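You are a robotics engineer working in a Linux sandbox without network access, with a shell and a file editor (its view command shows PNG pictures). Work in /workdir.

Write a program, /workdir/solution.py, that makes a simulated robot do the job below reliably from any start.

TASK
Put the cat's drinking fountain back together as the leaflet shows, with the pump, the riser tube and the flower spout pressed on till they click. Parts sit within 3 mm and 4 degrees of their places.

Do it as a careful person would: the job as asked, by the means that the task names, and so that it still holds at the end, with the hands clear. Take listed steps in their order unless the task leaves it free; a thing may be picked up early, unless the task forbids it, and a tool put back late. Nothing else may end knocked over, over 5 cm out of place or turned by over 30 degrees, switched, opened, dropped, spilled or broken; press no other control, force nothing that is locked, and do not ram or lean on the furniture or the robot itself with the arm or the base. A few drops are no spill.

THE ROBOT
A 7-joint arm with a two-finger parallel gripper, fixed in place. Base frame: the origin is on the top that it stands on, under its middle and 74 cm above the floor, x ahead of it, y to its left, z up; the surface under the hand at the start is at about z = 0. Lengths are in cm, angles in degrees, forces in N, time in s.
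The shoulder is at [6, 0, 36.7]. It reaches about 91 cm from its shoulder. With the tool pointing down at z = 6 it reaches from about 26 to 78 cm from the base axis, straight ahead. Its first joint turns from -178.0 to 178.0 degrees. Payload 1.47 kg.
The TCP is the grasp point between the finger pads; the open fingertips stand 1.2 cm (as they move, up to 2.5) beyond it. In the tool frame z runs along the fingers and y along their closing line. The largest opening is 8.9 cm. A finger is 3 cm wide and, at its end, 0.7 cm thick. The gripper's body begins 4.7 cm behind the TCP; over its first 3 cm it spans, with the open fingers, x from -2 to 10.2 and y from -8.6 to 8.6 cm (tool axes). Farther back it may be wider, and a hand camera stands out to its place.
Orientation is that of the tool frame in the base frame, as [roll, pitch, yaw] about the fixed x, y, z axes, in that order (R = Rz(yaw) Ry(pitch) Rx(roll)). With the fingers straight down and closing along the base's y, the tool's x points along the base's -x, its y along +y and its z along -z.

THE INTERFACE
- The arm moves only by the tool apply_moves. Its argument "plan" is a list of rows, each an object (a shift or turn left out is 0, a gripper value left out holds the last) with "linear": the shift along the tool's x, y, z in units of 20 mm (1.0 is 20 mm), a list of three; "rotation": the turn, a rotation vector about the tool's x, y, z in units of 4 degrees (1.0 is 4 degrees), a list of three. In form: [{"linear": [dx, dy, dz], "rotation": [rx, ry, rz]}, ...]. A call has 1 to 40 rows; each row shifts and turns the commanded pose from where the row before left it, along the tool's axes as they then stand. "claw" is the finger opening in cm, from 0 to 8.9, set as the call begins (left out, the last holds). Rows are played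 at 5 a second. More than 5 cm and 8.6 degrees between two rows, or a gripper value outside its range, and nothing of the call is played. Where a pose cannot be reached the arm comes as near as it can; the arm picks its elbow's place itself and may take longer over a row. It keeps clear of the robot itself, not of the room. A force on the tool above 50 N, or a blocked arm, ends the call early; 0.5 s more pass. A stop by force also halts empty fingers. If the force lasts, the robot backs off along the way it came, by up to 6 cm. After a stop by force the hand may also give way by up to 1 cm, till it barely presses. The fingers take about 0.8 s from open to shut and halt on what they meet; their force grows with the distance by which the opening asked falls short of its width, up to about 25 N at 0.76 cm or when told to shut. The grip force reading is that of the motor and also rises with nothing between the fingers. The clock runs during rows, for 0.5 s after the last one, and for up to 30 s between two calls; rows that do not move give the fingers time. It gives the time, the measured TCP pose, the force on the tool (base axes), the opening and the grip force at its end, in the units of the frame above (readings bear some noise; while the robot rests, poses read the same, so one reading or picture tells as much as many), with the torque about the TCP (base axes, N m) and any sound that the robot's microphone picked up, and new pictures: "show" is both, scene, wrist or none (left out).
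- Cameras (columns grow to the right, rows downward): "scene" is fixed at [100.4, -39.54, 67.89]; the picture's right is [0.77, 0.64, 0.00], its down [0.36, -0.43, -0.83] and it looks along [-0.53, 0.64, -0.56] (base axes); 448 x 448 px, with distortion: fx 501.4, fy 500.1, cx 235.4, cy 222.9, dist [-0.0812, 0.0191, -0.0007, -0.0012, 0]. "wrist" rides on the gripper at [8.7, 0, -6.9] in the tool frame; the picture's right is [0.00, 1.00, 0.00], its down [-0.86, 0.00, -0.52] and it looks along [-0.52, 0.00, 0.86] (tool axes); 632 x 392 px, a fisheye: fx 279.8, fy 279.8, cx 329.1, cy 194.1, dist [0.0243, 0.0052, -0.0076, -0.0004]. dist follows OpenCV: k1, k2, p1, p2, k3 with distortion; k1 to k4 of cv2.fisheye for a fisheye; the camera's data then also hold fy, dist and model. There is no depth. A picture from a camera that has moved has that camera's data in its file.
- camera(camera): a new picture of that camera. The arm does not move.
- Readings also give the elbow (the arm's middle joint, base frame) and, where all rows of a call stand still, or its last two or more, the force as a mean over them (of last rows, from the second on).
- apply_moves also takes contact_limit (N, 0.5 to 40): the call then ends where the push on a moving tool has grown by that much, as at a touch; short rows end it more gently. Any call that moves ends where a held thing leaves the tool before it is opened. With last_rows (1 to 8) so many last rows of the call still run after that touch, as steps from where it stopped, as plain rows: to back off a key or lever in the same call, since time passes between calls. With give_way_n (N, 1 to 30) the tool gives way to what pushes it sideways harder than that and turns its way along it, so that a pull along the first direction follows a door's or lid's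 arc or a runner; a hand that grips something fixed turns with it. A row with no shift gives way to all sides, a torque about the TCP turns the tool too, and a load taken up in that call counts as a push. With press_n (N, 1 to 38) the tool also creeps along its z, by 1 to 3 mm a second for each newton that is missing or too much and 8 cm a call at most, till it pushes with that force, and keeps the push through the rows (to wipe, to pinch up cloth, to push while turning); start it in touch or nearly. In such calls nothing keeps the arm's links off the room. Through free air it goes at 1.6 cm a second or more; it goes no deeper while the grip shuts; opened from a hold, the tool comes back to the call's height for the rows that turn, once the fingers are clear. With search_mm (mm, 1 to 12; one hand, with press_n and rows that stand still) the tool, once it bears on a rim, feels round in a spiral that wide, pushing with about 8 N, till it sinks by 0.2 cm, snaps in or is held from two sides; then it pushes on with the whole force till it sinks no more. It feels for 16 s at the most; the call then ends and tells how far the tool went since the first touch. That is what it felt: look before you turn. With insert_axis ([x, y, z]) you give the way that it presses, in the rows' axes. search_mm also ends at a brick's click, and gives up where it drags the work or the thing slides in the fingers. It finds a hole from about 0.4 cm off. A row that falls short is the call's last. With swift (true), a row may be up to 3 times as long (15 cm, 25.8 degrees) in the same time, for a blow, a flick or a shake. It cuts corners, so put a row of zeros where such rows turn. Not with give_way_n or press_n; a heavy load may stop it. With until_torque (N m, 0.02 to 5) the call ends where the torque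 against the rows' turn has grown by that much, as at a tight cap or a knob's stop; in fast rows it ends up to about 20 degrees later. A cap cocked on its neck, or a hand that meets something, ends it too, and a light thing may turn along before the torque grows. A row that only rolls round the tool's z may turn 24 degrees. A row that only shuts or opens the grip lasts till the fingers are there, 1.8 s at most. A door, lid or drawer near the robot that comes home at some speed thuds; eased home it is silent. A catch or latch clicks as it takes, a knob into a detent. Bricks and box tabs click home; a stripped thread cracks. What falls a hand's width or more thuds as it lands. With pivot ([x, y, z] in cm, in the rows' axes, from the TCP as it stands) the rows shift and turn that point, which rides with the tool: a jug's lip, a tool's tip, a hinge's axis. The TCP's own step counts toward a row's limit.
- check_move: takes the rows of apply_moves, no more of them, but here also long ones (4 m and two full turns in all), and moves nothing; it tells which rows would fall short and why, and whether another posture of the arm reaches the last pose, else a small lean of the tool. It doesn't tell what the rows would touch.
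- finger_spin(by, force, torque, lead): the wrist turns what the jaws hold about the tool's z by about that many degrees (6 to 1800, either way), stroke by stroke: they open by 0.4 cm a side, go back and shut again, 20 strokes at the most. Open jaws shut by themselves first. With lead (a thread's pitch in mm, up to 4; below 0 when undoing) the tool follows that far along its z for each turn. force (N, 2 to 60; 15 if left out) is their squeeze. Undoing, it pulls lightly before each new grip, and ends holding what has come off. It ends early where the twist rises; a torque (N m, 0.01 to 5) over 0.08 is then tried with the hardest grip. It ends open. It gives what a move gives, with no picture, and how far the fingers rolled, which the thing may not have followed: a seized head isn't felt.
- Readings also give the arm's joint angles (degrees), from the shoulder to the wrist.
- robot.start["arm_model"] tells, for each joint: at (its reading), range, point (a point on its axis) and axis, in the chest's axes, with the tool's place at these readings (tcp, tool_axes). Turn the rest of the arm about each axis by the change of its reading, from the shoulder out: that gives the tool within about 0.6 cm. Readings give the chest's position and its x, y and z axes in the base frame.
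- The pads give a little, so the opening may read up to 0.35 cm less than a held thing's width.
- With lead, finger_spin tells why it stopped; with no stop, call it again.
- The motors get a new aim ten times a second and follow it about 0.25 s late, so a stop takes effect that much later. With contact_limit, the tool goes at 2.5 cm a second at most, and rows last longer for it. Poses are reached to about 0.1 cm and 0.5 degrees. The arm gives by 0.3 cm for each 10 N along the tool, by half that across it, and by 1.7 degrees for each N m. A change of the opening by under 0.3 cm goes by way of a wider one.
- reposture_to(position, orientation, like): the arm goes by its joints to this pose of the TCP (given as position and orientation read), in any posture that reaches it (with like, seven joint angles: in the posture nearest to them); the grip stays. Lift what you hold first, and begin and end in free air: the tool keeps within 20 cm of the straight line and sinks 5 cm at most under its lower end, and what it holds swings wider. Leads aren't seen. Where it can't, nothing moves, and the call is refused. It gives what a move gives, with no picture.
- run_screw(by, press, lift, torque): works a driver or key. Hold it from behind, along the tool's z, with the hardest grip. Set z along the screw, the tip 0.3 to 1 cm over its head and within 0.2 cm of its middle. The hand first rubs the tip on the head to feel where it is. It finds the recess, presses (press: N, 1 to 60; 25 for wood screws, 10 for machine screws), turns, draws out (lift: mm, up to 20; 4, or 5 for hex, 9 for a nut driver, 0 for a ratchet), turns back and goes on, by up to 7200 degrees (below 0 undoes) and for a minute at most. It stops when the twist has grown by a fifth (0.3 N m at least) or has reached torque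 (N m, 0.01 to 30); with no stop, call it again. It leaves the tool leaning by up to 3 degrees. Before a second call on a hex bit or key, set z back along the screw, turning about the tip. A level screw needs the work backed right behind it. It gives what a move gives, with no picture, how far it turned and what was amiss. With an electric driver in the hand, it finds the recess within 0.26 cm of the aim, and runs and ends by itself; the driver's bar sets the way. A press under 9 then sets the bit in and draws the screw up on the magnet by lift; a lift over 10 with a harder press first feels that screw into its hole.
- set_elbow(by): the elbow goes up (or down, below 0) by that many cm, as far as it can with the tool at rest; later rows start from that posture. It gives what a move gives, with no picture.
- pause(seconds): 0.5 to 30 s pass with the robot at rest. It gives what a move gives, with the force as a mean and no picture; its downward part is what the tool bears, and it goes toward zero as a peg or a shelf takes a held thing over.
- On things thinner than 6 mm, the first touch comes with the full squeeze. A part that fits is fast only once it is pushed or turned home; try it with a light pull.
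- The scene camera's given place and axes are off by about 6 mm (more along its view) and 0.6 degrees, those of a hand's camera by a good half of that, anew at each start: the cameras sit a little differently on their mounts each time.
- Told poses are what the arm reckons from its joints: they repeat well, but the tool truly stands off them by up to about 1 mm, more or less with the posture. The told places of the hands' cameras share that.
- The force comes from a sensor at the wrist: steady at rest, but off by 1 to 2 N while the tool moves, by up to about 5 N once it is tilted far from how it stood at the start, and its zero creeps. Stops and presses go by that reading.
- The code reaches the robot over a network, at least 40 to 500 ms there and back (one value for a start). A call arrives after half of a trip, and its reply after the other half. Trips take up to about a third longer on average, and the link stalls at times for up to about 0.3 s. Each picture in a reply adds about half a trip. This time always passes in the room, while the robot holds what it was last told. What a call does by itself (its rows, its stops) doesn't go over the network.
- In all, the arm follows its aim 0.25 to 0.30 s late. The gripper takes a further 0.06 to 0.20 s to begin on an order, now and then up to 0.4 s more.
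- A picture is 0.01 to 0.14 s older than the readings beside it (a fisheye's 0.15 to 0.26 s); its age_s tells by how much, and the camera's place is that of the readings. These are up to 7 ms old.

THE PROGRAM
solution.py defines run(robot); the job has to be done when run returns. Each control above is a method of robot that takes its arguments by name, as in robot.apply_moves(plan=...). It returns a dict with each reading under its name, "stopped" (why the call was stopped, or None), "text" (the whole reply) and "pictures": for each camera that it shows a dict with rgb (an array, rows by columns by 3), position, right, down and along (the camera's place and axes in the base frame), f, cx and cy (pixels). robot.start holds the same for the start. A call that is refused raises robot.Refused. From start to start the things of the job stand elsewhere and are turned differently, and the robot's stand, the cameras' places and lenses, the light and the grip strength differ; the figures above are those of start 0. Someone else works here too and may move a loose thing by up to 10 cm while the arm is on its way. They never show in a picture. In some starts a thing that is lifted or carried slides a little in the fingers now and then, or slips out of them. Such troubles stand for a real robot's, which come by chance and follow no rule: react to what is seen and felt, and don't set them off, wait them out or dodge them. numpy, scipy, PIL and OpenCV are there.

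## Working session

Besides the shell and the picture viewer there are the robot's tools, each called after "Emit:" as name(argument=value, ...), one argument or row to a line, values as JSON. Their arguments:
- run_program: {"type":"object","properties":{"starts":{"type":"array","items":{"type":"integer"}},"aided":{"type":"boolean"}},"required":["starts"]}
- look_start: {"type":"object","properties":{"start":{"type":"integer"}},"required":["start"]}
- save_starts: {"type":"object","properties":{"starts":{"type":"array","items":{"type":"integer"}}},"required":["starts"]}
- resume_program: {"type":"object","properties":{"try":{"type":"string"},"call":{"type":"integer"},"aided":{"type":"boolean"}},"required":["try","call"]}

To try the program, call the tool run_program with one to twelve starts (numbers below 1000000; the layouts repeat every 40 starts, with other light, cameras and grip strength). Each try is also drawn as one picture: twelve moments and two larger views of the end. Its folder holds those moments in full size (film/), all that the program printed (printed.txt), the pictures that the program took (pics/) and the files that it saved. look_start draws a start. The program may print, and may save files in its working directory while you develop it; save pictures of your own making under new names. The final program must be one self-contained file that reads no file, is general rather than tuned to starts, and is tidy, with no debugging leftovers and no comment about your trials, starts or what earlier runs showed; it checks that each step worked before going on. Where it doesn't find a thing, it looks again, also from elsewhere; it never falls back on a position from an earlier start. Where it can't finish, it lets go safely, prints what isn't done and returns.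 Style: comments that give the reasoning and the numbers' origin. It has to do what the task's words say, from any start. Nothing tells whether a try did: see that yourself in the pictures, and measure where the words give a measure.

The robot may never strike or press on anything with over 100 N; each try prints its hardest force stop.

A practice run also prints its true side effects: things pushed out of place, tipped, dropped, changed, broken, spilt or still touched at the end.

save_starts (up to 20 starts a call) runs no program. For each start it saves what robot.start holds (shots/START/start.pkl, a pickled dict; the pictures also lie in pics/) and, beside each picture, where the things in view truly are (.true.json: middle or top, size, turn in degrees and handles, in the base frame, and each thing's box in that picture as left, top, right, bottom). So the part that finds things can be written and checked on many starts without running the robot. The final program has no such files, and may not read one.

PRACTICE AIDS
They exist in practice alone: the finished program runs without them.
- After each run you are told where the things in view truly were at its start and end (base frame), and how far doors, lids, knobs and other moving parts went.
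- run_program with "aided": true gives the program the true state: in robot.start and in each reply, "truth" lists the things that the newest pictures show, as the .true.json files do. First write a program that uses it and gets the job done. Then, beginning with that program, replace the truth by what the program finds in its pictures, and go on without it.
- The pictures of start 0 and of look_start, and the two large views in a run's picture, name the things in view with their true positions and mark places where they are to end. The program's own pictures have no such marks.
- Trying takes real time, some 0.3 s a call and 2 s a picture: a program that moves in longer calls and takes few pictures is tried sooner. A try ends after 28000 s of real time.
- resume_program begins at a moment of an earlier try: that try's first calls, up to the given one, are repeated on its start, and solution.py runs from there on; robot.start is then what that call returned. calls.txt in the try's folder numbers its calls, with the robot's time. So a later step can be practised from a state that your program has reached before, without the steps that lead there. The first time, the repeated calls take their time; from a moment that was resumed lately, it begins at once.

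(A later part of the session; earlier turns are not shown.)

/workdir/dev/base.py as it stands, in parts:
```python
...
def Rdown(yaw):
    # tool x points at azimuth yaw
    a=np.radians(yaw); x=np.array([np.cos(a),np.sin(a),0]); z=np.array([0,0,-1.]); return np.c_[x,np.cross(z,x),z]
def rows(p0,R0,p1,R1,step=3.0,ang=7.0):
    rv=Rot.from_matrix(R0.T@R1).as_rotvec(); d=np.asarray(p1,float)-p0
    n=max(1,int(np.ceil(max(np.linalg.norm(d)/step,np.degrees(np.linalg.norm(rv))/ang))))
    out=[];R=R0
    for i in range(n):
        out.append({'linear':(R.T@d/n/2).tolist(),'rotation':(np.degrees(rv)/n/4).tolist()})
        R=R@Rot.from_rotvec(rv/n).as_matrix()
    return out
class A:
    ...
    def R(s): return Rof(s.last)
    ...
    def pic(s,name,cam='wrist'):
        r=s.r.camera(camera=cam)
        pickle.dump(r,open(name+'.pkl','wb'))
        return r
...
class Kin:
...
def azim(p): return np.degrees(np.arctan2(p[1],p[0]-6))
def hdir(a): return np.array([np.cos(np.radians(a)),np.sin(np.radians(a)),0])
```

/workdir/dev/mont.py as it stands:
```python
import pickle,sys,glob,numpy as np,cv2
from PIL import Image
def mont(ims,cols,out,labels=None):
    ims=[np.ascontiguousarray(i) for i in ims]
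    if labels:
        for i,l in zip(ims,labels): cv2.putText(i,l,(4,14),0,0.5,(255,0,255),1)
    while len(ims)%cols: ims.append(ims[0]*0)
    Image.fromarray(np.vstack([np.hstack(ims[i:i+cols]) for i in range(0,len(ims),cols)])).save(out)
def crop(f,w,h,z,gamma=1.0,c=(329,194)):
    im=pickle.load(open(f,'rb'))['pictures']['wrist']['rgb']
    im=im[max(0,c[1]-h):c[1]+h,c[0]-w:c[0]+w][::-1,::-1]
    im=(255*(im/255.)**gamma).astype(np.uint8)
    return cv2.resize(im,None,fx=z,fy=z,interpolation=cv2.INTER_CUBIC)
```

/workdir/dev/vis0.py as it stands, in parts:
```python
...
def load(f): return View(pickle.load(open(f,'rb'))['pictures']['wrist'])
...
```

```bash
cd /workdir; cat $(ls -d runs/* | tail -1)/printed.txt | cut -c1-700 | head -64
```

```text
repost [ -4.7 -47.8   0.  159.7  -0.   68.1  -4.7] 0.0 -> [30.0, -2.02, 30.01] [-4.8, -47.9, 0.0, 159.8, -0.1, 68.1, -4.6] 3.2 None
go [30. -2. 10.] -> [29.99, -1.95, 9.96] angerr 0.14 None [-4.8, -7.1, 0.0, 174.7, -0.4, 12.6, -4.3] F [-0.2, 0.0, 0.0] t 5.3
still [30.0, -1.94, 9.98] [179.9, -0.1, 0.0] 6.3
still [30.01, -1.94, 9.98] [179.9, -0.1, 0.0] 7.4
still [30.0, -1.94, 9.98] [179.9, -0.1, 0.0] 8.4
go [30. -2. 10.] -> [30.01, -1.94, 9.98] angerr 0.14 None [-4.8, -7.3, 0.1, 174.8, -0.4, 12.3, -4.3] F [0.0, 0.0, -0.1] t 9.3
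[179.9, -0.1, 0.0]
go [30. -2. 10.] -> [29.94, -2.07, 9.96] angerr 0.41 None [-4.6, -7.1, -0.4, 174.5, 0.0, 13.1, -5.0] F [0.2, 0.2, 0.1] t 10.2
[-179.9, 0.4, 0.0]
go [30. -2. 10.] -> [30.09, -2.01, 10.08] angerr 0.50 None [-3.9, -7.5, -0.9, 174.8, 1.3, 12.4, -6.0] F [0.0, 0.1, -0.1] t 11.0
[-179.6, -0.3, 0.0]
go [30. -2. 10.] -> [29.98, -1.98, 9.97] angerr 0.14 None [-4.8, -7.2, 0.1, 174.9, -0.4, 12.3, -4.3] F [0.1, 0.2, 0.1] t 11.8
[179.9, -0.1, 0.0]
go [30.01 -1.98  9.97] -> [29.99, -1.98, 9.98] angerr 0.14 None [-4.8, -7.2, 0.1, 174.8, -0.4, 12.3, -4.3] F [0.2, 0.1, 0.1] t 12.7
go [30.02 -1.98  9.98] -> [29.98, -1.98, 9.97] angerr 0.41 None [-4.5, -7.1, -0.2, 174.5, 0.2, 13.0, -4.8] F [0.3, 0.0, 0.1] t 13.5
go [30.01 -1.98  9.97] -> [30.11, -2.01, 9.96] angerr 0.14 None [-4.8, -7.0, 0.0, 174.7, -0.4, 12.3, -4.4] F [-0.1, -0.1, 0.0] t 14.4
go [30.14 -2.01  9.96] -> [30.03, -1.96, 9.98] angerr 0.14 None [-4.8, -7.2, 0.1, 174.8, -0.4, 12.3, -4.3] F [0.1, 0.0, 0.0] t 15.2
go [30.06 -1.96  9.98] -> [30.03, -1.96, 9.98] angerr 0.14 None [-4.8, -7.2, 0.1, 174.8, -0.4, 12.3, -4.3] F [-0.1, 0.1, 0.1] t 16.1
go [30.06 -1.96  9.98] -> [30.13, -2.0, 9.98] angerr 0.41 None [-4.5, -6.9, -0.3, 174.2, 0.1, 13.1, -4.9] F [0.1, 0.1, 0.4] t 16.9
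go [30.13 -1.9   9.98] -> [30.19, -1.89, 9.96] angerr 0.14 None [-4.6, -6.9, 0.1, 174.5, -0.3, 12.3, -4.2] F [-0.3, 0.1, 0.1] t 17.8
go [30.19 -1.79  9.96] -> [30.12, -1.77, 9.97] angerr 0.14 None [-4.5, -7.0, 0.3, 174.6, -0.3, 12.3, -3.9] F [0.1, 0.2, 0.1] t 18.6
go [30.12 -1.67  9.97] -> [30.14, -1.66, 9.97] angerr 0.14 None [-4.4, -7.0, 0.4, 174.6, -0.2, 12.3, -3.7] F [-0.1, 0.0, -0.1] t 19.5
go [30.  -2.   3.3] -> [29.97, -1.99, 3.24] angerr 0.67 None [-9.2, 18.0, 7.0, 170.4, 11.4, -8.0, -13.9] F [0.4, 0.2, 0.1] t 20.7
gap 8.9 8.87 0.0 z 1.24 1.25 [0.4, -0.2, 0.2]
go [30.  -2.   3.3] -> [29.96, -1.98, 3.26] angerr 0.10 None [-7.1, 18.1, 5.9, 170.6, 12.2, -8.9, -13.6] F [0.2, 0.2, 0.1] t 30.4
gap 7 6.99 0.0 z 1.88 1.88 [0.3, -0.1, 0.4]
go [30.  -2.   3.3] -> [29.9, -1.96, 3.28] angerr 0.00 None [-7.2, 18.0, 5.9, 170.8, 12.1, -8.9, -13.5] F [0.1, 0.1, -0.1] t 38.8
gap 5.5 5.47 0.1 z 2.2 2.2 [0.2, 0.3, 0.2]
go [30.  -2.   3.3] -> [29.95, -1.99, 3.26] angerr 0.00 None [-7.2, 18.0, 5.8, 170.7, 12.0, -8.8, -13.5] F [0.2, 0.2, 0.0] t 46.6
gap 4.5 4.48 0.0 z 2.36 2.36 [0.2, 0.1, 0.3]
go [30.  -2.   3.3] -> [29.89, -1.96, 3.31] angerr 0.00 None [-7.2, 17.9, 5.9, 170.8, 11.9, -8.8, -13.4] F [0.2, 0.1, -0.1] t 54.0
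gap 3.4 3.4 0.0 z 2.47 2.47 [-0.1, 0.3, -0.1]
go [30.  -2.   3.3] -> [30.06, -1.99, 3.28] angerr 0.00 None [-7.1, 18.0, 5.7, 170.5, 11.9, -8.7, -13.4] F [0.1, 0.4, 0.0] t 61.2
gap 2.6 2.6 0.1 z 2.52 2.54 [-0.1, 0.1, 0.3]
go [30.  -2.   3.3] -> [30.02, -1.96, 3.2] angerr 0.00 None [-7.2, 18.2, 5.8, 170.5, 11.8, -8.9, -13.3] F [0.0, 0.2, 0.1] t 68.3
gap 1.5 1.48 0.1 z 2.54 2.54 [-0.1, 0.2, 0.1]
go [30.  -2.   3.3] -> [29.95, -1.96, 3.26] angerr 0.00 None [-7.2, 18.1, 5.8, 170.7, 11.7, -8.8, -13.2] F [0.0, 0.1, -0.2] t 75.3
gap 0 0.0 20.2 z 2.43 2.43 [0.3, 0.3, 0.3]
t: 80.0
position: [30.0, -1.99, 2.43]
orientation: [180.0, 0.0, 0.0]
contact_force: [0.2, 0.1, 0.9]
torque: [-0.02, 0.02, 0.01]
finger_gap: 0.0
grasp_force: 20.2
joint angles: [-7.7, 21.0, 6.0, 169.8, 11.4, -11.0, -13.2]
elbow: [21.31, -1.5, 62.19]
joints allow a turn about the tool's z of: [260.0, -240.0]
chest position: [0.0, 0.0, 36.7]
chest axes: [[1.0, 0.0, 0.0], [0.0, 1.0, 0.0], [0.0, 0.0, 1.0]]
stopped in row 11: the force on the tool changed by as much as was asked; the commanded pose now lies on the row's line, as far along as the tool got
go [30 -2 20] -> [29.85, -1.97, 20.0] angerr 0.10 None [3.9, -37.7, -10.7, 171.7, -9.1, 45.7, 1.8] F [-0.4, 0.0, 0.3] t 83.1
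{'stopped': None, 'text': 'would fall short: row 1 (row 1: the arm is stretched; short by 11.6 cm and 0.0 degrees; no clear posture reaches the last pose from here)', 'would fall short': 'row 1 (row 1: the arm is stretched; short by 11.6 cm and 0.0 degrees; no clear posture reaches the last pose from here)', 'truth': [{'name': 'fountain basin', 'centre': [47.1, 8.5, 3.6], 'size': [17.0, 17.0, 7.2], 'yaw': -40.0, 'tilt': 0, 'foot_top_z': [0.0, 7.2]}, {'name': 'foam block', 'centre': [61.9, 13.4, 1.4], 'size': [1.8, 3.4, 2.8], 'yaw': 131.0, 'tilt': 0, 'foot_top_z': [0.0, 2.8]}, {'name': 'filter carrier', 'centre': [66.6, 27.3, 1.0], 'size': [15.5, 15.5, 2.0], 'yaw': -127.0, 'tilt': 0, 'foot_to
t: 84.7
position: [29.89, -1.96, 20.01]
orientation: [-179.9, 0.0, 0.0]
contact_force: [0.3, 0.2, 0.1]
torque: [-0.01, 0.04, 0.0]
finger_gap: 0.0
grasp_force: 19.6
joint angles: [36.2, -49.4, -48.1, 169.0, -42.1, 57.1, 26.5]
elbow: [-7.78, -14.9, 58.51]
chest position: [0.0, 0.0, 36.7]
chest axes: [[1.0, 0.0, 0.0], [0.0, 1.0, 0.0], [0.0, 0.0, 1.0]]
```

```bash
cd /workdir; cat >> dev/base.py <<'E'
def tip(g): return np.interp(g,[0,1.5,2.6,3.4,4.5,5.5,7,8.9],[2.45,2.54,2.53,2.47,2.36,2.2,1.88,1.24])
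class B(A):
    def __init__(s,robot):
        A.__init__(s,robot); s.cp=s.p; s.cR=s.R; s.K=Kin(robot.start)
    def log(s,tag):
        l=s.last; ex=[x for x in l['text'].split('\n') if x.split(':')[0] not in('t','position','orientation','contact_force','torque','finger_gap','grasp_force','joint angles','elbow','chest position','chest axes',"joints allow a turn about the tool's z of")]
        print('%-10s'%tag,l['t'],l['position'],'dp',np.round(s.p-s.cp,2),'da',np.round(np.degrees(Rot.from_matrix(s.R@s.cR.T).as_rotvec()),1),'F',l['contact_force'],'gap',l['finger_gap'],l['grasp_force'],ex)
    def go(s,p,R=None,step=3.0,ang=7.0,tag='go',tail=0,**kw):
        if R is None:R=s.cR
        p=np.array(p,float); rs=rows(s.cp,s.cR,p,R,step,ang)+[{}]*tail; p0=s.cp
        for i in range(0,len(rs),40):
            s.last=s.r.apply_moves(plan=rs[i:i+40],**kw)
            if s.last['stopped']: break
        s.cp,s.cR=p,R
        if s.last['stopped']:
            d=(p-p0)/(np.linalg.norm(p-p0)+1e-9); s.cp=p0+d*((s.p-p0)@d)
        s.log(tag); return s.last
    def fine(s,p,tol=.03,n=4):
        p=np.array(p,float); s.go(p,tag='fine0',step=1.5)
        for i in range(n):
            e=p-s.p
            if np.linalg.norm(e[:2])<tol:break
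            s.go(s.cp+e*.8,tag='fine')
        s.cp=p
    def repost(s,p,R):
        repost(s,s.K,p,R); s.cp=np.array(p,float); s.cR=R
    def claw(s,g,n=1):
        s.last=s.r.apply_moves(plan=[{}]*n,claw=g); s.log('claw')
    def press(s,f,n=8,**kw):
        s.last=s.r.apply_moves(plan=[{}]*n,press_n=f,**kw); s.cp=np.r_[s.cp[:2],s.p[2]]; s.log('press')
    def truth(s,n):
        r=s.r.camera(camera='scene'); T={t['name'].split()[-1]:t for t in r['truth']}
        t=T.get(n); print('   TRUTH',n,t and (t['centre'],t['yaw'],t['tilt'],t['foot_top_z'])); return t
E
cat dev/base.py > solution.py; cat >> solution.py <<'E'
def wrap(a): return (a+180)%360-180
def run(robot):
    a=B(robot)
    T={t['name'].split()[-1]:t for t in robot.start['truth']}
    b=np.array(T['basin']['centre'][:2]); bw=T['basin']['yaw']
    a.repost([42,15,30],Rdown(20))
    def near(y,mod,ref): return ref+(y-ref+mod/2)%mod-mod/2
    def cur(): return np.degrees(np.arctan2(a.cR[1,0],a.cR[0,0]))
    def travel(p,yaw,**kw):
        a.go(np.r_[a.cp[:2],17]); a.go(np.r_[p[:2],17],Rdown(yaw),**kw)
    def pick(n,yaw,w,ztip,ask,off=0,op=1.6):
        c=np.array(T[n]['centre'][:2])+off*hdir(yaw)[:2]
        travel(c,yaw,claw=w+op); z=ztip+tip(w)
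        a.go(np.r_[c,z+4]); a.pic(n+'_above'); a.fine(np.r_[c,z]); a.pic(n+'_around'); a.claw(ask,3); a.pic(n+'_grip'); a.go(np.r_[c,z+3]); a.pic(n+'_lift'); a.truth(n)
        return z
    def place(n,c,yaw,z,dz,w,f,hover=1.3):
        travel(c,yaw); a.fine(np.r_[c,z+dz+hover]); a.pic(n+'_hover'); a.truth(n)
        a.go(np.r_[c,z+dz-1],step=.15,contact_limit=4,tag='touch'); print('   dz',a.p[2]-z); a.truth(n)
        for ff in f:
            a.press(ff); print('   dz',a.p[2]-z)
        if f: a.go(a.cp+[0,0,.0])
        a.claw(w+.8,3); a.go(a.cp+[0,0,6]); a.pic(n+'_done'); a.truth(n)
    y=near(T['pump']['yaw'],180,azim(T['pump']['centre']))
    z=pick('pump',y,3.4,1.0,0); place('pump',b,near(bw,180,azim(b)),z,.9,3.4,(8,14,20,26))
    y=near(T['block']['yaw'],180,azim(T['block']['centre'])); yb=near(bw,180,azim(b)); sg=np.cos(np.radians(yb-bw))
    z=pick('block',y,3.4,1.1,3.0,off=.6*sg); place('block',b+3.9*hdir(bw)[:2],yb,z,.9,3.4,(),hover=3.3)
    z=pick('tube',azim(T['tube']['centre']),1.6,3.5,0); place('tube',b,azim(b),z,3.9,1.6,(8,14,20,26))
    z=pick('carrier',azim(T['carrier']['centre']),2.8,.7,0); place('carrier',b,azim(b),z,4,2.8,(),hover=7.5)
    z=pick('filter',azim(T['filter']['centre']),4.0,1.1,0); place('filter',b,azim(b),z,4.4,4.0,(),hover=7)
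    z=pick('lid',azim(T['lid']['centre']),2.8,1.75,0); place('lid',b,azim(b),z,6.5,2.8,(),hover=4.6)
    y=near(T['spout']['yaw']+22.5,45,azim(T['spout']['centre']))
    z=pick('spout',y,4.3,.8,0); place('spout',b,azim(b),z,9.9,4.3,(8,14,20,26),hover=1.6)
    a.go(a.cp+[0,0,8])
E
```

```text
(no output)
```

Emit:
run_program(
  starts=[10],
  aided=true,
)

```text
start 10: the program ran to its end; ended at 240 s after 211 calls; force stops 0; side effects: none; picture: runs/007_start10/film.png
truly, at the start (base frame, cm): fountain basin middle [47.1, 8.5, 3.6], turned -40.0 degrees; foam block middle [61.9, 13.4, 1.4], turned 131.0 degrees; filter carrier middle [66.6, 27.3, 1.0], turned -127.0 degrees; carbon filter middle [19.9, -21.8, 1.2], turned -161.0 degrees; steel drinking lid middle [42.4, -14.8, 1.4], turned -135.0 degrees; cordless pump middle [47.2, 35.9, 2.0], turned -88.0 degrees; riser tube middle [38.1, 20.9, 3.5], turned -21.0 degrees; flower spout middle [57.9, -2.3, 1.4], turned -147.0 degrees
truly, at the end (base frame, cm): fountain basin middle [47.2, 8.5, 3.6], turned -40.0 degrees; filter carrier middle [66.6, 18.9, 1.0], turned -99.0 degrees; steel drinking lid middle [47.3, 8.6, 8.1], turned -101.0 degrees; flower spout middle [47.2, 8.5, 11.2], turned -145.0 degrees; leaflet middle [78.4, -13.3, 13.3], turned -135.0 degrees
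2.3, 4.4], -147.0, 1, [3.0, 5.7])
go         214.9 [57.85, -2.29, 17.0] dp [-0.05  0.01  0.  ] da [ 0.1  0.1 -0.2] F [0.2, -0.2, -0.3] gap 4.48 24.3 []
go         216.8 [47.12, 8.52, 17.09] dp [0.02 0.02 0.09] da [-0.1 -0.   0. ] F [0.1, 0.1, 0.3] gap 4.48 25.0 []
fine0      217.8 [47.11, 8.46, 14.68] dp [ 0.01 -0.04  0.  ] da [-0.   0.1  0. ] F [0.0, -0.1, 0.1] gap 4.48 24.4 []
fine       218.7 [47.13, 8.48, 14.72] dp [ 0.04 -0.05  0.04] da [0. 0. 0.] F [0.1, -0.1, 0.1] gap 4.48 24.8 []
fine       219.5 [47.13, 8.48, 14.72] dp [ 0.06 -0.07  0.07] da [0. 0. 0.] F [0.1, -0.1, 0.2] gap 4.48 25.1 []
fine       220.4 [47.05, 8.53, 14.62] dp [ 0.01 -0.03  0.  ] da [-0.   0.1  0. ] F [0.2, 0.0, 0.2] gap 4.48 25.1 []
fine       221.2 [47.13, 8.46, 14.7] dp [ 0.05 -0.08  0.04] da [0. 0. 0.] F [0.1, 0.0, 0.0] gap 4.48 24.5 []
   TRUTH spout ([47.2, 8.5, 12.9], -145.0, 1, [11.5, 14.3])
touch      225.0 [47.12, 8.49, 13.0] dp [ 0.02 -0.01 -0.  ] da [-0.3  0.   0. ] F [0.0, -1.5, -1.7] gap 4.48 24.8 ['heard: snap', "stopped in row 14: the force on the tool changed by as much as was asked; the commanded pose now lies on the row's line, as far along as the tool got"]
   dz 9.82
   TRUTH spout ([47.2, 8.5, 11.2], -145.0, 0, [9.8, 12.5])
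press      227.4 [47.35, 8.55, 13.0] dp [0.25 0.05 0.  ] da [-0.1 -0.3  0. ] F [-1.6, -1.3, 7.6] gap 4.48 24.9 ['mean force: [-1.99, -1.23, 7.54]', 'heard: pop']
   dz 9.82
press      229.7 [47.41, 8.58, 12.97] dp [0.31 0.08 0.  ] da [-0.2 -0.5  0. ] F [-4.6, -1.9, 15.2] gap 4.48 24.7 ['mean force: [-3.7, -1.84, 13.8]']
   dz 9.790000000000001
press      231.9 [47.41, 8.63, 12.92] dp [0.31 0.13 0.  ] da [ 0.1 -0.5  0. ] F [-4.7, -1.8, 19.0] gap 4.48 25.2 ['mean force: [-5.07, -1.74, 19.23]']
   dz 9.74
press      234.2 [47.56, 8.65, 12.28] dp [0.46 0.15 0.  ] da [ 0.2 -0.7  0. ] F [-4.2, -2.0, 22.2] gap 4.48 24.6 ['mean force: [-5.24, -1.74, 22.13]']
   dz 9.1
go         235.0 [47.56, 8.65, 12.27] dp [ 0.46  0.15 -0.01] da [ 0.2 -0.7  0. ] F [-4.2, -1.9, 22.1] gap 4.48 24.4 ['mean force: [-4.19, -1.95, 22.13]']
claw       237.3 [47.53, 8.68, 12.3] dp [0.43 0.18 0.02] da [ 0.2 -0.6  0. ] F [-0.1, -0.1, -0.1] gap 5.11 0.0 ['mean force: [-0.2, -0.11, 0.1]']
go         238.5 [47.07, 8.5, 17.17] dp [-0.03  0.   -1.11] da [-0.1 -0.  -0.1] F [0.1, -0.1, 0.0] gap 5.11 0.1 []
   TRUTH spout ([47.2, 8.5, 11.2], -145.0, 0, [9.8, 12.5])
go         240.1 [47.08, 8.5, 25.24] dp [-0.02  0.   -1.04] da [ 0.  -0.1  0. ] F [-0.1, 0.2, 0.1] gap 5.11 0.1 []
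```

```bash
cd /workdir; cat $(ls -d runs/* | tail -1)/printed.txt | cut -c1-260 | grep -v '^go '
```

```text
repost [ 22.6 -13.4   0.  135.7   0.   57.7   2.6] 0.0 -> [42.03, 15.0, 29.96] [20.2, -13.2, 2.2, 135.4, 0.8, 58.0, 2.1] 3.4 None
fine0      10.7 [47.19, 35.91, 3.51] dp [-0.01  0.01  0.04] da [ 0.  -0.   0.2] F [0.1, 0.0, 0.1] gap 5.0 0.1 []
claw       12.5 [47.18, 35.87, 3.47] dp [-0.02 -0.03  0.  ] da [ 0.  -0.   0.2] F [0.0, 0.3, 0.3] gap 3.4 24.8 ['mean force: [0.04, 0.19, 0.21]']
   TRUTH pump ([47.2, 35.9, 5.0], -87.0, 0, [3.0, 6.9])
fine0      22.4 [47.09, 8.44, 5.64] dp [-0.01 -0.06 -0.03] da [ 0.1  0.  -0. ] F [-0.2, 0.3, -0.5] gap 3.4 24.5 []
fine       23.3 [47.13, 8.54, 5.7] dp [ 0.02 -0.01  0.01] da [ 0.1 -0.1  0. ] F [-0.1, 0.1, -0.4] gap 3.4 24.6 []
fine       24.2 [47.12, 8.54, 5.7] dp [0.04 0.02 0.03] da [ 0.1  0.  -0. ] F [-0.1, 0.0, -0.5] gap 3.4 24.6 []
fine       25.1 [47.08, 8.47, 5.66] dp [ 0.01 -0.01  0.01] da [ 0.1  0.  -0. ] F [-0.1, 0.3, -0.8] gap 3.4 24.8 []
fine       25.9 [47.07, 8.47, 5.64] dp [-0.01 -0.04 -0.01] da [ 0.1  0.  -0. ] F [0.0, 0.1, -0.7] gap 3.4 25.0 []
   TRUTH pump ([47.1, 8.4, 4.1], 140.0, 0, [2.2, 6.1])
touch      29.5 [47.05, 8.54, 4.09] dp [-0.05  0.04 -0.  ] da [ 0.1  0.  -0. ] F [0.5, 0.3, -3.0] gap 3.4 24.5 ['heard: snap', "stopped in row 13: the force on the tool changed by as much as was asked; the commanded pose now lies on the row's line, as far alon
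   dz 0.6199999999999997
   TRUTH pump ([47.1, 8.5, 2.6], 140.0, 0, [0.6, 4.5])
press      31.9 [47.06, 8.54, 4.09] dp [-0.04  0.04  0.  ] da [0.1 0.1 0. ] F [-5.4, 0.1, 8.2] gap 3.4 24.4 ['mean force: [-5.48, -0.01, 8.13]']
   dz 0.6199999999999997
press      34.2 [47.07, 8.54, 4.09] dp [-0.03  0.04  0.  ] da [ 0.1  0.2 -0. ] F [-7.4, -0.2, 13.4] gap 3.4 24.6 ['mean force: [-7.28, -0.26, 12.89]']
   dz 0.6199999999999997
press      36.4 [47.07, 8.54, 4.08] dp [-0.03  0.04  0.  ] da [ 0.1  0.2 -0. ] F [-7.7, -1.3, 17.8] gap 3.4 24.4 ['mean force: [-8.99, -1.03, 18.89]']
   dz 0.6099999999999999
press      38.7 [47.11, 8.52, 3.89] dp [0.01 0.02 0.  ] da [0.1 0.1 0.1] F [-11.0, -1.8, 25.7] gap 3.4 24.5 ['mean force: [-10.23, -1.82, 24.24]']
   dz 0.41999999999999993
claw       41.4 [47.15, 8.52, 3.88] dp [ 0.05  0.02 -0.01] da [ 0.1 -0.1  0. ] F [0.1, 0.4, 0.2] gap 4.2 0.0 ['mean force: [0.02, 0.29, 0.17]', 'heard: pop']
   TRUTH pump ([47.2, 8.5, 2.6], 140.0, 0, [0.6, 4.5])
fine0      48.9 [62.35, 12.96, 2.56] dp [ 0.06  0.01 -1.01] da [-0.  0. -0.] F [0.1, 0.1, 0.2] gap 5.0 0.0 []
fine       49.8 [62.21, 12.93, 3.3] dp [-0.04 -0.01 -1.08] da [-0.1  0.1 -0. ] F [0.2, 0.1, 0.1] gap 5.0 0.0 []
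fine       50.6 [62.36, 12.91, 3.55] dp [ 0.04 -0.04 -1.04] da [-0.  0. -0.] F [-0.1, 0.1, 0.1] gap 5.0 0.1 []
fine       51.4 [62.27, 12.96, 3.55] dp [ 0.01 -0.02 -1.06] da [-0.  0. -0.] F [0.0, 0.1, 0.1] gap 5.0 0.0 []
claw       53.2 [62.28, 12.95, 3.55] dp [-0.01  0.   -0.02] da [-0.  0. -0.] F [0.2, 0.1, 0.2] gap 3.4 10.4 ['mean force: [0.13, 0.09, 0.08]']
   TRUTH block ([61.9, 13.4, 4.5], 131.0, 1, [3.1, 5.9])
fine0      59.8 [50.12, 6.01, 7.77] dp [ 0.03  0.02 -0.  ] da [ 0.2  0.1 -0. ] F [0.2, 0.4, 0.0] gap 3.4 10.1 []
fine       60.7 [50.09, 6.0, 7.79] dp [0.03 0.02 0.02] da [ 0.1  0.  -0. ] F [0.3, 0.2, -0.1] gap 3.4 9.6 []
   TRUTH block ([49.6, 6.4, 5.7], 140.0, 1, [4.3, 7.1])
touch      66.3 [50.09, 6.0, 4.65] dp [ 0.    0.01 -0.  ] da [ 0.1  0.  -0. ] F [0.7, -0.4, -0.2] gap 3.4 9.8 ["stopped in row 23: the force on the tool changed by as much as was asked; the commanded pose now lies on the row's line, as far along as the tool go
   dz 1.08
   TRUTH block ([49.6, 6.4, 2.5], 140.0, 1, [1.1, 4.0])
claw       68.0 [50.1, 6.0, 4.66] dp [0.01 0.01 0.01] da [ 0.1  0.  -0. ] F [0.1, 0.0, 0.2] gap 4.24 0.1 ['mean force: [0.1, -0.06, 0.13]']
   TRUTH block ([49.7, 6.3, 2.0], 142.0, 0, [0.6, 3.4])
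fine0      76.1 [38.09, 20.93, 6.1] dp [-0.01  0.03  0.06] da [-0.1 -0.3  0. ] F [0.1, 0.2, 0.0] gap 3.25 0.1 []
fine       76.9 [38.04, 20.92, 5.98] dp [-0.07  0.04 -0.01] da [-0.1 -0.3  0. ] F [0.0, -0.1, 0.1] gap 3.25 0.1 []
fine       77.8 [38.14, 20.89, 6.09] dp [-0.02  0.03  0.05] da [-0.1 -0.3  0. ] F [-0.2, 0.3, -0.1] gap 3.25 0.0 []
fine       78.6 [38.13, 20.89, 6.08] dp [0.01 0.02 0.08] da [-0.1 -0.3  0. ] F [0.0, 0.2, 0.0] gap 3.25 0.0 []
fine       79.5 [38.03, 20.92, 5.98] dp [-0.07  0.04  0.02] da [-0.1 -0.3  0. ] F [0.1, 0.2, 0.0] gap 3.25 0.1 []
claw       81.3 [38.03, 20.92, 5.98] dp [-0.07  0.02 -0.06] da [-0.1 -0.3  0. ] F [0.1, 0.1, 0.1] gap 1.56 24.9 ['mean force: [0.06, 0.17, 0.09]']
   TRUTH tube ([38.1, 20.9, 6.5], -21.0, 0, [3.0, 10.0])
fine0      87.1 [47.05, 8.55, 11.21] dp [-0.05  0.05 -0.03] da [-0.1 -0.2  0.3] F [0.0, 0.3, -0.1] gap 1.56 25.1 []
fine       88.0 [47.05, 8.5, 11.22] dp [-0.09  0.04 -0.04] da [-0.1 -0.2  0.2] F [0.1, 0.2, -0.4] gap 1.56 24.6 []
fine       88.8 [47.16, 8.45, 11.23] dp [-0.02 -0.01 -0.05] da [-0.1 -0.2  0.2] F [-0.1, 0.3, -0.3] gap 1.56 24.5 []
fine       89.7 [47.06, 8.5, 11.18] dp [-0.07  0.   -0.1 ] da [-0.1 -0.2  0.3] F [-0.3, 0.2, -0.3] gap 1.56 25.3 []
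fine       90.5 [47.06, 8.48, 11.32] dp [-0.1  -0.02 -0.01] da [-0.1 -0.2  0.2] F [0.1, 0.2, -0.2] gap 1.56 24.7 []
   TRUTH tube ([47.1, 8.5, 8.8], -42.0, 0, [5.3, 12.3])
touch      94.3 [47.09, 8.49, 9.61] dp [-0.01 -0.01 -0.  ] da [-0.1 -0.2  0.2] F [0.1, -0.2, -0.9] gap 1.56 24.2 ['heard: snap, snap', "stopped in row 14: the force on the tool changed by as much as was asked; the commanded pose now lies on the row's line, as 
   dz 3.5709090909090904
   TRUTH tube ([47.1, 8.5, 7.1], -42.0, 0, [3.6, 10.6])
press      96.7 [47.1, 8.49, 9.6] dp [ 0.   -0.01  0.  ] da [-0.1 -0.2  0.2] F [-3.8, -1.0, 7.4] gap 1.56 25.0 ['mean force: [-3.95, -1.07, 7.81]']
   dz 3.5609090909090906
press      98.9 [47.21, 8.5, 9.59] dp [0.11 0.   0.  ] da [-0.  -0.3  0.2] F [-4.3, -1.0, 13.1] gap 1.56 25.1 ['mean force: [-4.95, -1.24, 13.15]', 'heard: pop']
   dz 3.550909090909091
press      101.2 [47.25, 8.49, 9.58] dp [ 0.15 -0.01  0.  ] da [-0.  -0.3  0.2] F [-7.1, -1.4, 20.1] gap 1.56 25.1 ['mean force: [-6.97, -1.38, 19.67]']
   dz 3.540909090909091
press      103.4 [47.42, 8.56, 9.31] dp [0.32 0.06 0.  ] da [-0.1 -0.7  0.2] F [-7.4, -2.2, 25.1] gap 1.56 24.3 ['mean force: [-7.54, -2.06, 23.92]']
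   dz 3.2709090909090914
claw       106.7 [47.4, 8.56, 9.35] dp [0.3  0.06 0.04] da [-0.1 -0.7  0.2] F [-0.1, 0.2, -0.1] gap 2.36 0.0 ['mean force: [-0.14, 0.13, -0.07]']
   TRUTH tube ([47.2, 8.5, 7.1], -42.0, 0, [3.6, 10.6])
fine0      114.7 [67.21, 27.35, 3.06] dp [ 0.61  0.05 -0.15] da [-0.  -1.2 -0.2] F [0.6, -1.1, 11.2] gap 4.67 4.5 []
fine       115.6 [66.43, 27.29, 2.58] dp [ 0.32  0.03 -0.76] da [ 0.2 -0.7 -0.1] F [1.6, -0.1, 5.3] gap 4.67 2.0 []
fine       116.4 [66.27, 27.36, 2.76] dp [ 0.02  0.09 -1.09] da [ 0.1 -0.2  0. ] F [-0.6, 0.8, 2.6] gap 4.56 0.0 []
fine       117.3 [66.56, 27.22, 3.09] dp [ 0.05 -0.   -1.12] da [ 0.1 -0.2  0. ] F [-0.6, 0.6, 2.3] gap 4.52 0.1 []
fine       118.3 [66.54, 27.31, 3.23] dp [-0.    0.03 -1.08] da [-0.1 -0.1  0. ] F [-0.7, 0.7, 2.4] gap 4.48 0.1 []
claw       120.3 [66.7, 27.49, 3.79] dp [0.1  0.19 0.58] da [ 0.3  0.  -0.1] F [-0.9, 1.9, 9.5] gap 0.0 18.4 ['mean force: [-0.84, 1.24, 7.69]']
   TRUTH carrier ([66.6, 18.9, 1.0], -99.0, 0, [0.0, 2.0])
fine0      127.0 [47.01, 8.51, 14.61] dp [-0.09  0.01 -0.11] da [ 0.1 -0.2  0. ] F [0.0, 0.2, -0.1] gap 0.0 18.4 []
fine       127.9 [47.12, 8.47, 14.73] dp [-0.05 -0.02 -0.07] da [ 0.1 -0.2  0. ] F [0.0, 0.1, -0.1] gap 0.0 18.4 []
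fine       128.8 [47.12, 8.48, 14.72] dp [-0.04 -0.04 -0.07] da [ 0.1 -0.2  0. ] F [0.0, 0.2, -0.2] gap 0.0 19.0 []
   TRUTH carrier ([66.6, 18.9, 1.0], -99.0, 0, [0.0, 2.0])
touch      132.5 [47.15, 8.51, 13.06] dp [ 0.05  0.01 -0.  ] da [ 0.1 -0.2  0. ] F [-0.1, 0.3, 0.4] gap 0.0 18.0 ["stopped in row 14: the force on the tool changed by as much as was asked; the commanded pose now lies on the row's line, as far along as the tool
   dz 9.845
   TRUTH carrier ([66.6, 18.9, 1.0], -99.0, 0, [0.0, 2.0])
claw       134.5 [47.25, 8.55, 13.23] dp [0.15 0.05 0.17] da [ 0.1 -0.3  0. ] F [-0.1, 0.4, 2.8] gap 3.59 0.1 ['mean force: [-0.15, 0.37, 2.25]']
   TRUTH carrier ([66.6, 18.9, 1.0], -99.0, 0, [0.0, 2.0])
fine0      143.3 [19.94, -21.81, 3.5] dp [ 0.04 -0.01 -0.01] da [ 0.1 -0.   0.1] F [0.0, 0.5, 0.2] gap 5.6 0.1 []
fine       144.1 [19.94, -21.84, 3.52] dp [ 0.07 -0.05  0.  ] da [ 0.1 -0.   0.1] F [0.0, 0.1, 0.1] gap 5.6 0.1 []
fine       145.0 [19.86, -21.78, 3.54] dp [ 0.02 -0.02  0.03] da [ 0.1 -0.   0.1] F [-0.1, 0.3, 0.0] gap 5.6 0.1 []
fine       145.9 [19.86, -21.78, 3.54] dp [-0.01 -0.    0.05] da [ 0.1 -0.   0.1] F [-0.1, 0.3, -0.1] gap 5.6 0.0 []
fine       146.7 [19.93, -21.86, 3.54] dp [ 0.03 -0.07  0.08] da [ 0.1 -0.   0.1] F [0.0, -0.1, -0.1] gap 5.6 0.1 []
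claw       148.5 [19.93, -21.85, 3.54] dp [ 0.03 -0.05  0.03] da [ 0.1 -0.   0.1] F [-0.1, 0.0, 0.0] gap 3.8 24.9 ['mean force: [-0.07, 0.06, 0.47]']
   TRUTH filter ([19.9, -21.8, 4.1], -161.0, 0, [2.9, 5.3])
fine0      156.6 [47.11, 8.47, 14.86] dp [ 0.01 -0.03 -0.05] da [-0.   0.2  0.1] F [-0.2, 0.1, -0.3] gap 3.8 24.7 []
fine       157.5 [47.12, 8.49, 14.88] dp [ 0.03 -0.03 -0.07] da [-0.   0.1  0.1] F [-0.2, 0.1, -0.5] gap 3.8 24.6 []
   TRUTH filter ([47.1, 8.5, 12.5], -92.0, 0, [11.3, 13.7])
touch      169.8 [47.14, 8.53, 7.15] dp [ 0.04  0.03 -0.  ] da [-0.   0.1  0.1] F [-0.4, 0.1, 0.5] gap 3.8 24.6 ['heard: snap', "stopped in row 14: the force on the tool changed by as much as was asked; the commanded pose now lies on the row's line, as far alo
   dz 3.64
   TRUTH filter ([47.1, 8.5, 4.8], -92.0, 0, [3.6, 5.9])
claw       171.6 [47.14, 8.53, 7.14] dp [ 0.04  0.03 -0.01] da [-0.   0.1  0.1] F [-0.1, -0.1, 0.2] gap 4.81 0.1 ['mean force: [-0.14, 0.01, 0.21]']
   TRUTH filter ([47.1, 8.5, 4.8], -92.0, 0, [3.6, 5.9])
fine0      179.0 [42.45, -14.7, 4.28] dp [0.05 0.1  0.01] da [ 0.1 -0.   0.1] F [0.0, -0.2, 0.1] gap 4.41 0.0 []
fine       179.8 [42.43, -14.79, 4.28] dp [0.07 0.09 0.03] da [ 0.1 -0.   0.1] F [0.0, -0.1, 0.0] gap 4.41 0.0 []
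fine       180.7 [42.29, -14.84, 4.24] dp [-0.05  0.05 -0.  ] da [ 0.1 -0.   0.1] F [0.0, 0.3, -0.1] gap 4.41 0.1 []
fine       181.5 [42.43, -14.81, 4.25] dp [ 0.01  0.05 -0.01] da [ 0.  -0.   0.2] F [-0.1, 0.0, 0.1] gap 4.41 0.0 []
fine       182.4 [42.41, -14.81, 4.25] dp [ 0.01  0.04 -0.02] da [ 0.1 -0.   0.1] F [0.0, -0.1, 0.2] gap 4.41 0.2 []
claw       184.2 [42.41, -14.81, 4.25] dp [ 0.01 -0.01 -0.02] da [ 0.1 -0.   0.1] F [-0.1, -0.1, 0.0] gap 2.75 25.0 ['mean force: [-0.02, -0.17, 0.36]']
   TRUTH lid ([42.4, -14.8, 4.4], -135.0, 0, [3.0, 5.7])
fine0      190.4 [47.11, 8.52, 15.35] dp [ 0.01  0.02 -0.02] da [-0. -0.  0.] F [-0.2, 0.1, -1.2] gap 2.75 24.8 []
   TRUTH lid ([47.1, 8.5, 12.4], -101.0, 0, [11.1, 13.8])
touch      197.6 [47.16, 8.53, 10.96] dp [ 0.06  0.03 -0.  ] da [-0. -0.  0.] F [0.2, -0.1, -0.3] gap 2.75 24.5 ["stopped in row 32: the force on the tool changed by as much as was asked; the commanded pose now lies on the row's line, as far along as the tool 
   dz 6.695
   TRUTH lid ([47.2, 8.5, 8.1], -101.0, 0, [6.7, 9.4])
claw       199.8 [47.12, 8.42, 10.94] dp [ 0.02 -0.08 -0.02] da [-0. -0.  0.] F [0.1, 0.0, 0.1] gap 3.59 0.1 ['mean force: [0.03, -0.1, 0.13]']
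   TRUTH lid ([47.2, 8.5, 8.1], -101.0, 0, [6.7, 9.4])
fine0      206.7 [57.93, -2.35, 3.17] dp [ 0.03 -0.05 -0.01] da [ 0.1  0.1 -0.2] F [0.4, -0.1, 0.3] gap 5.93 0.1 []
fine       207.7 [57.89, -2.33, 3.17] dp [ 0.01 -0.07 -0.02] da [ 0.1  0.1 -0.1] F [0.1, -0.3, 0.2] gap 5.93 0.1 []
fine       208.5 [57.96, -2.23, 3.2] dp [0.08 0.01 0.  ] da [ 0.1  0.1 -0.1] F [0.3, 0.1, 0.1] gap 5.93 0.1 []
fine       209.4 [57.79, -2.28, 3.16] dp [-0.05  0.01 -0.02] da [ 0.1  0.1 -0.1] F [0.2, 0.0, 0.2] gap 5.93 0.1 []
fine       210.2 [57.92, -2.31, 3.17] dp [-0.   -0.   -0.03] da [ 0.1  0.1 -0.1] F [0.1, 0.0, 0.1] gap 5.93 0.1 []
claw       212.0 [57.91, -2.31, 3.16] dp [ 0.01 -0.01 -0.02] da [ 0.1  0.1 -0.1] F [0.0, 0.0, 0.1] gap 4.48 24.9 ['mean force: [-0.02, 0.02, 0.17]']
   TRUTH spout ([57.9, -2.3, 4.4], -147.0, 1, [3.0, 5.7])
fine0      217.8 [47.11, 8.46, 14.68] dp [ 0.01 -0.04  0.  ] da [-0.   0.1  0. ] F [0.0, -0.1, 0.1] gap 4.48 24.4 []
fine       218.7 [47.13, 8.48, 14.72] dp [ 0.04 -0.05  0.04] da [0. 0. 0.] F [0.1, -0.1, 0.1] gap 4.48 24.8 []
fine       219.5 [47.13, 8.48, 14.72] dp [ 0.06 -0.07  0.07] da [0. 0. 0.] F [0.1, -0.1, 0.2] gap 4.48 25.1 []
fine       220.4 [47.05, 8.53, 14.62] dp [ 0.01 -0.03  0.  ] da [-0.   0.1  0. ] F [0.2, 0.0, 0.2] gap 4.48 25.1 []
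fine       221.2 [47.13, 8.46, 14.7] dp [ 0.05 -0.08  0.04] da [0. 0. 0.] F [0.1, 0.0, 0.0] gap 4.48 24.5 []
   TRUTH spout ([47.2, 8.5, 12.9], -145.0, 1, [11.5, 14.3])
touch      225.0 [47.12, 8.49, 13.0] dp [ 0.02 -0.01 -0.  ] da [-0.3  0.   0. ] F [0.0, -1.5, -1.7] gap 4.48 24.8 ['heard: snap', "stopped in row 14: the force on the tool changed by as much as was asked; the commanded pose now lies on the row's line, as far a
   dz 9.82
   TRUTH spout ([47.2, 8.5, 11.2], -145.0, 0, [9.8, 12.5])
press      227.4 [47.35, 8.55, 13.0] dp [0.25 0.05 0.  ] da [-0.1 -0.3  0. ] F [-1.6, -1.3, 7.6] gap 4.48 24.9 ['mean force: [-1.99, -1.23, 7.54]', 'heard: pop']
   dz 9.82
press      229.7 [47.41, 8.58, 12.97] dp [0.31 0.08 0.  ] da [-0.2 -0.5  0. ] F [-4.6, -1.9, 15.2] gap 4.48 24.7 ['mean force: [-3.7, -1.84, 13.8]']
   dz 9.790000000000001
press      231.9 [47.41, 8.63, 12.92] dp [0.31 0.13 0.  ] da [ 0.1 -0.5  0. ] F [-4.7, -1.8, 19.0] gap 4.48 25.2 ['mean force: [-5.07, -1.74, 19.23]']
   dz 9.74
press      234.2 [47.56, 8.65, 12.28] dp [0.46 0.15 0.  ] da [ 0.2 -0.7  0. ] F [-4.2, -2.0, 22.2] gap 4.48 24.6 ['mean force: [-5.24, -1.74, 22.13]']
   dz 9.1
claw       237.3 [47.53, 8.68, 12.3] dp [0.43 0.18 0.02] da [ 0.2 -0.6  0. ] F [-0.1, -0.1, -0.1] gap 5.11 0.0 ['mean force: [-0.2, -0.11, 0.1]']
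   TRUTH spout ([47.2, 8.5, 11.2], -145.0, 0, [9.8, 12.5])
```

```bash
cd /workdir; python3 - <<'E'
import sys;sys.path.insert(0,'/workdir/dev')
from mont import *
d='/workdir/runs/007_start10/'
ns='pump_around pump_grip pump_hover pump_done block_grip block_hover block_done tube_grip tube_hover tube_done carrier_above filter_grip filter_hover lid_grip lid_hover spout_grip spout_hover spout_done'.split()
ims=[pickle.load(open(d+n+'.pkl','rb'))['pictures']['wrist']['rgb'][60:,130:530] for n in ns]
mont(ims,5,'/workdir/view/a.png',ns)
E
```

```text
(no output)
```

View /workdir/view/a.png

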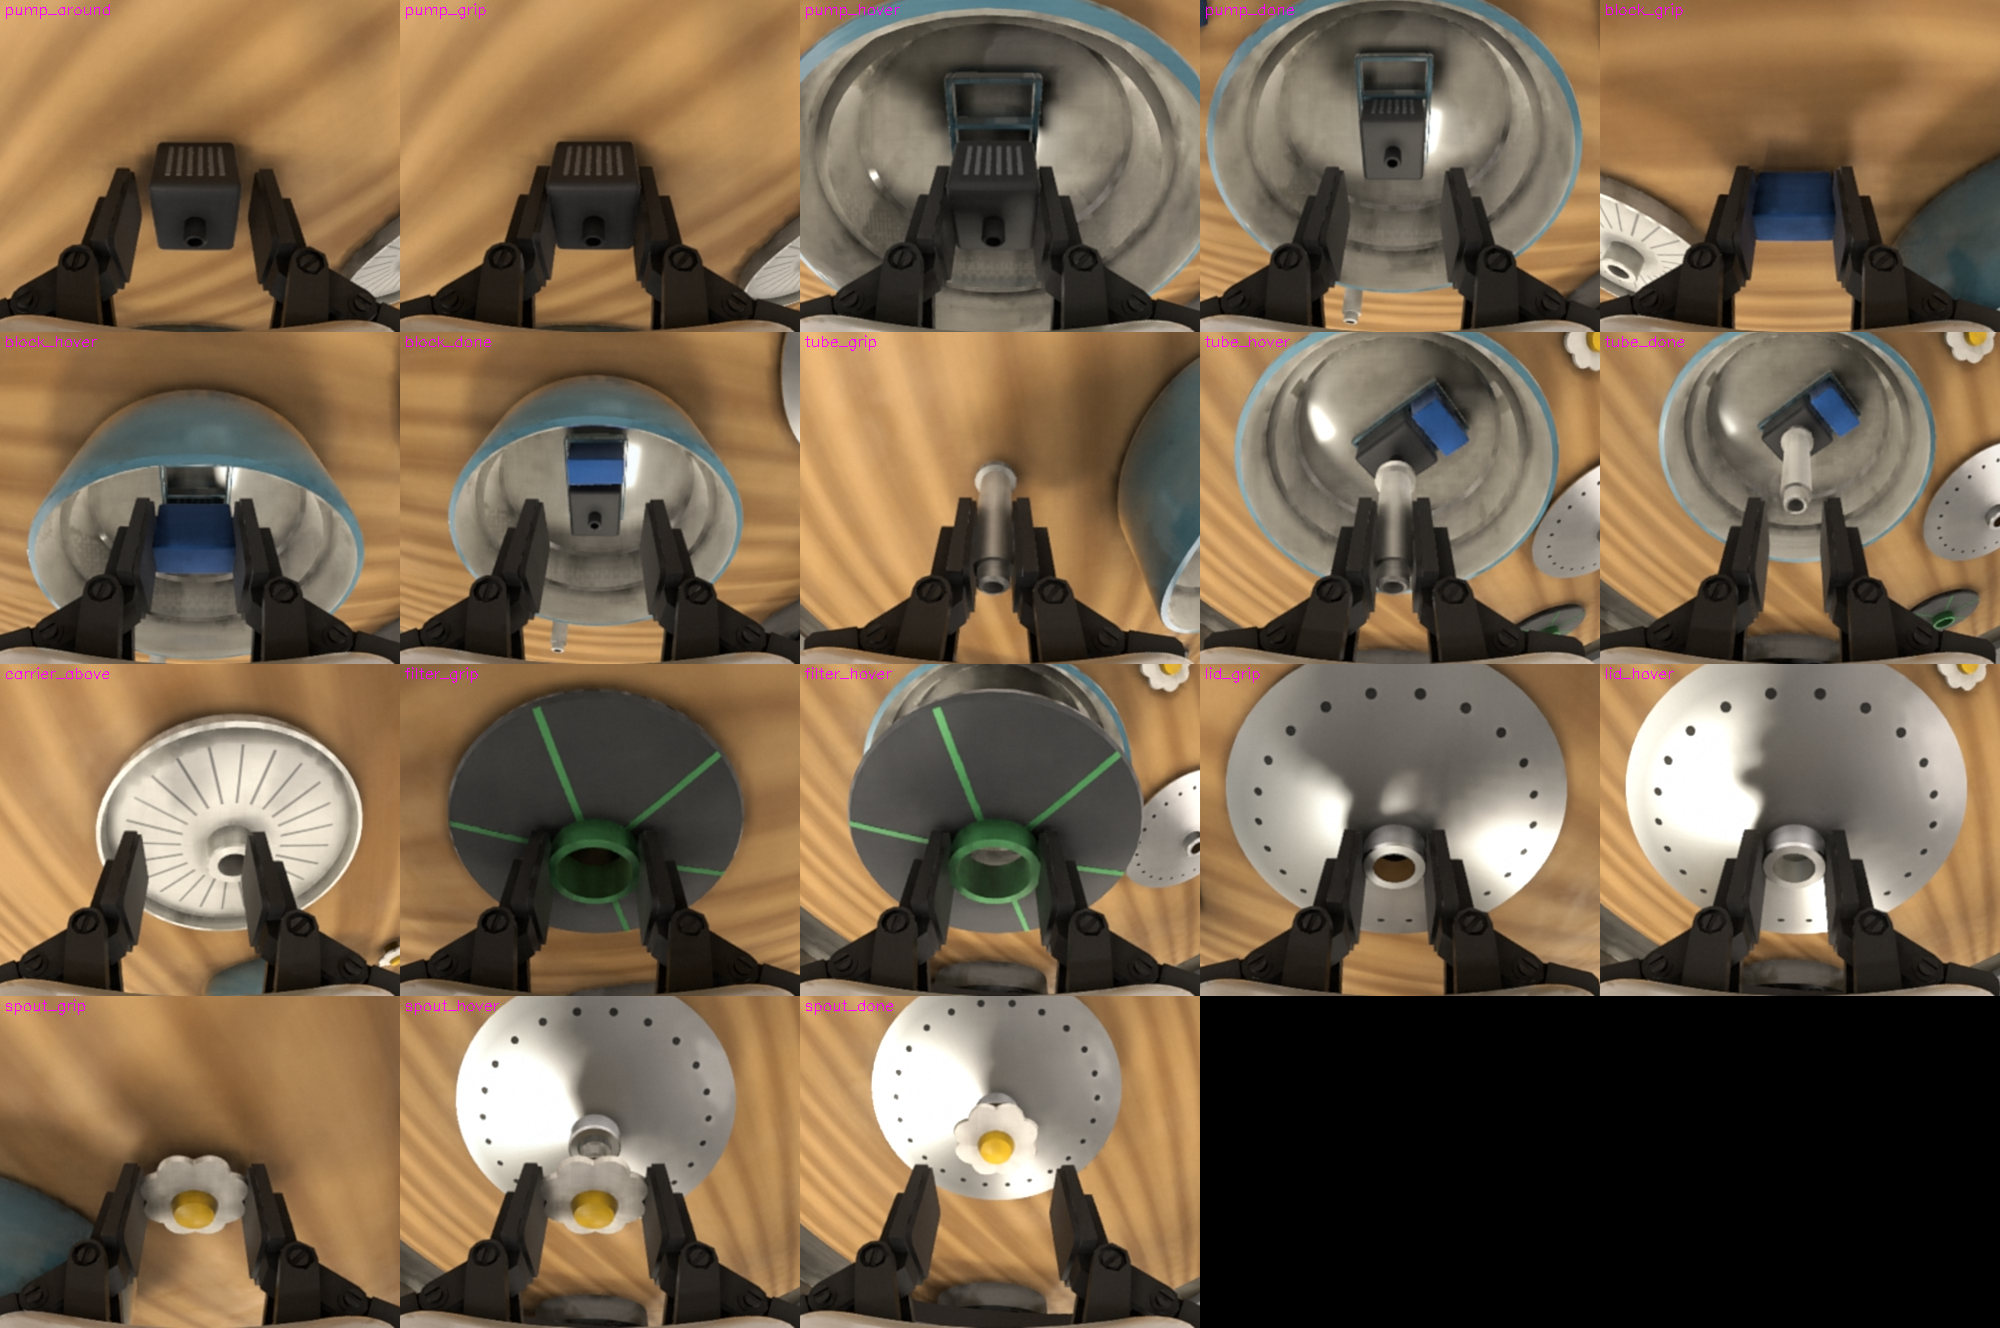

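```bash
cd /workdir; python3 - <<'E'
import sys;sys.path.insert(0,'/workdir/dev')
from mont import *
d='/workdir/runs/007_start10/'
ns='tube_done carrier_above carrier_around carrier_grip carrier_lift'.split()
ims=[]
for n in ns:
    r=pickle.load(open(d+n+'.pkl','rb')); ims.append(r['pictures']['wrist']['rgb']); print(n,r['taken'],[(t['centre'],t['yaw'],t['tilt']) for t in r['truth'] if 'carrier' in t['name']])
mont(ims,3,'/workdir/view/a.png',ns)
E
grep -n -A6 'TRUTH tube (\[47.2' runs/007_start10/printed.txt | cut -c1-200
```

```text
tube_done  [([66.6, 27.3, 1.0], -127.0, 0)]
carrier_above  [([64.3, 21.9, 1.0], -128.0, 0)]
carrier_around  [([64.1, 20.4, 1.0], -118.0, 0)]
carrier_grip  [([66.8, 19.1, 1.0], -99.0, 0)]
carrier_lift  [([66.6, 18.9, 1.0], -99.0, 0)]
86:   TRUTH tube ([47.2, 8.5, 7.1], -42.0, 0, [3.6, 10.6])
87-go         109.0 [47.09, 8.5, 15.79] dp [-0.01  0.   -1.21] da [-0.   0.1  0.2] F [0.4, -0.1, -0.3] gap 2.36 0.0 []
88-go         111.8 [66.6, 27.33, 15.87] dp [ 0.    0.03 -1.13] da [ 0.  -0.1  0. ] F [0.4, 0.0, 0.0] gap 4.35 0.1 []
89-go         113.4 [66.55, 27.26, 6.03] dp [-0.05 -0.04 -1.18] da [-0.  -0.  -0.1] F [0.0, -0.1, -0.2] gap 4.35 0.0 []
90-fine0      114.7 [67.21, 27.35, 3.06] dp [ 0.61  0.05 -0.15] da [-0.  -1.2 -0.2] F [0.6, -1.1, 11.2] gap 4.67 4.5 []
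91-fine       115.6 [66.43, 27.29, 2.58] dp [ 0.32  0.03 -0.76] da [ 0.2 -0.7 -0.1] F [1.6, -0.1, 5.3] gap 4.67 2.0 []
92-fine       116.4 [66.27, 27.36, 2.76] dp [ 0.02  0.09 -1.09] da [ 0.1 -0.2  0. ] F [-0.6, 0.8, 2.6] gap 4.56 0.0 []
```

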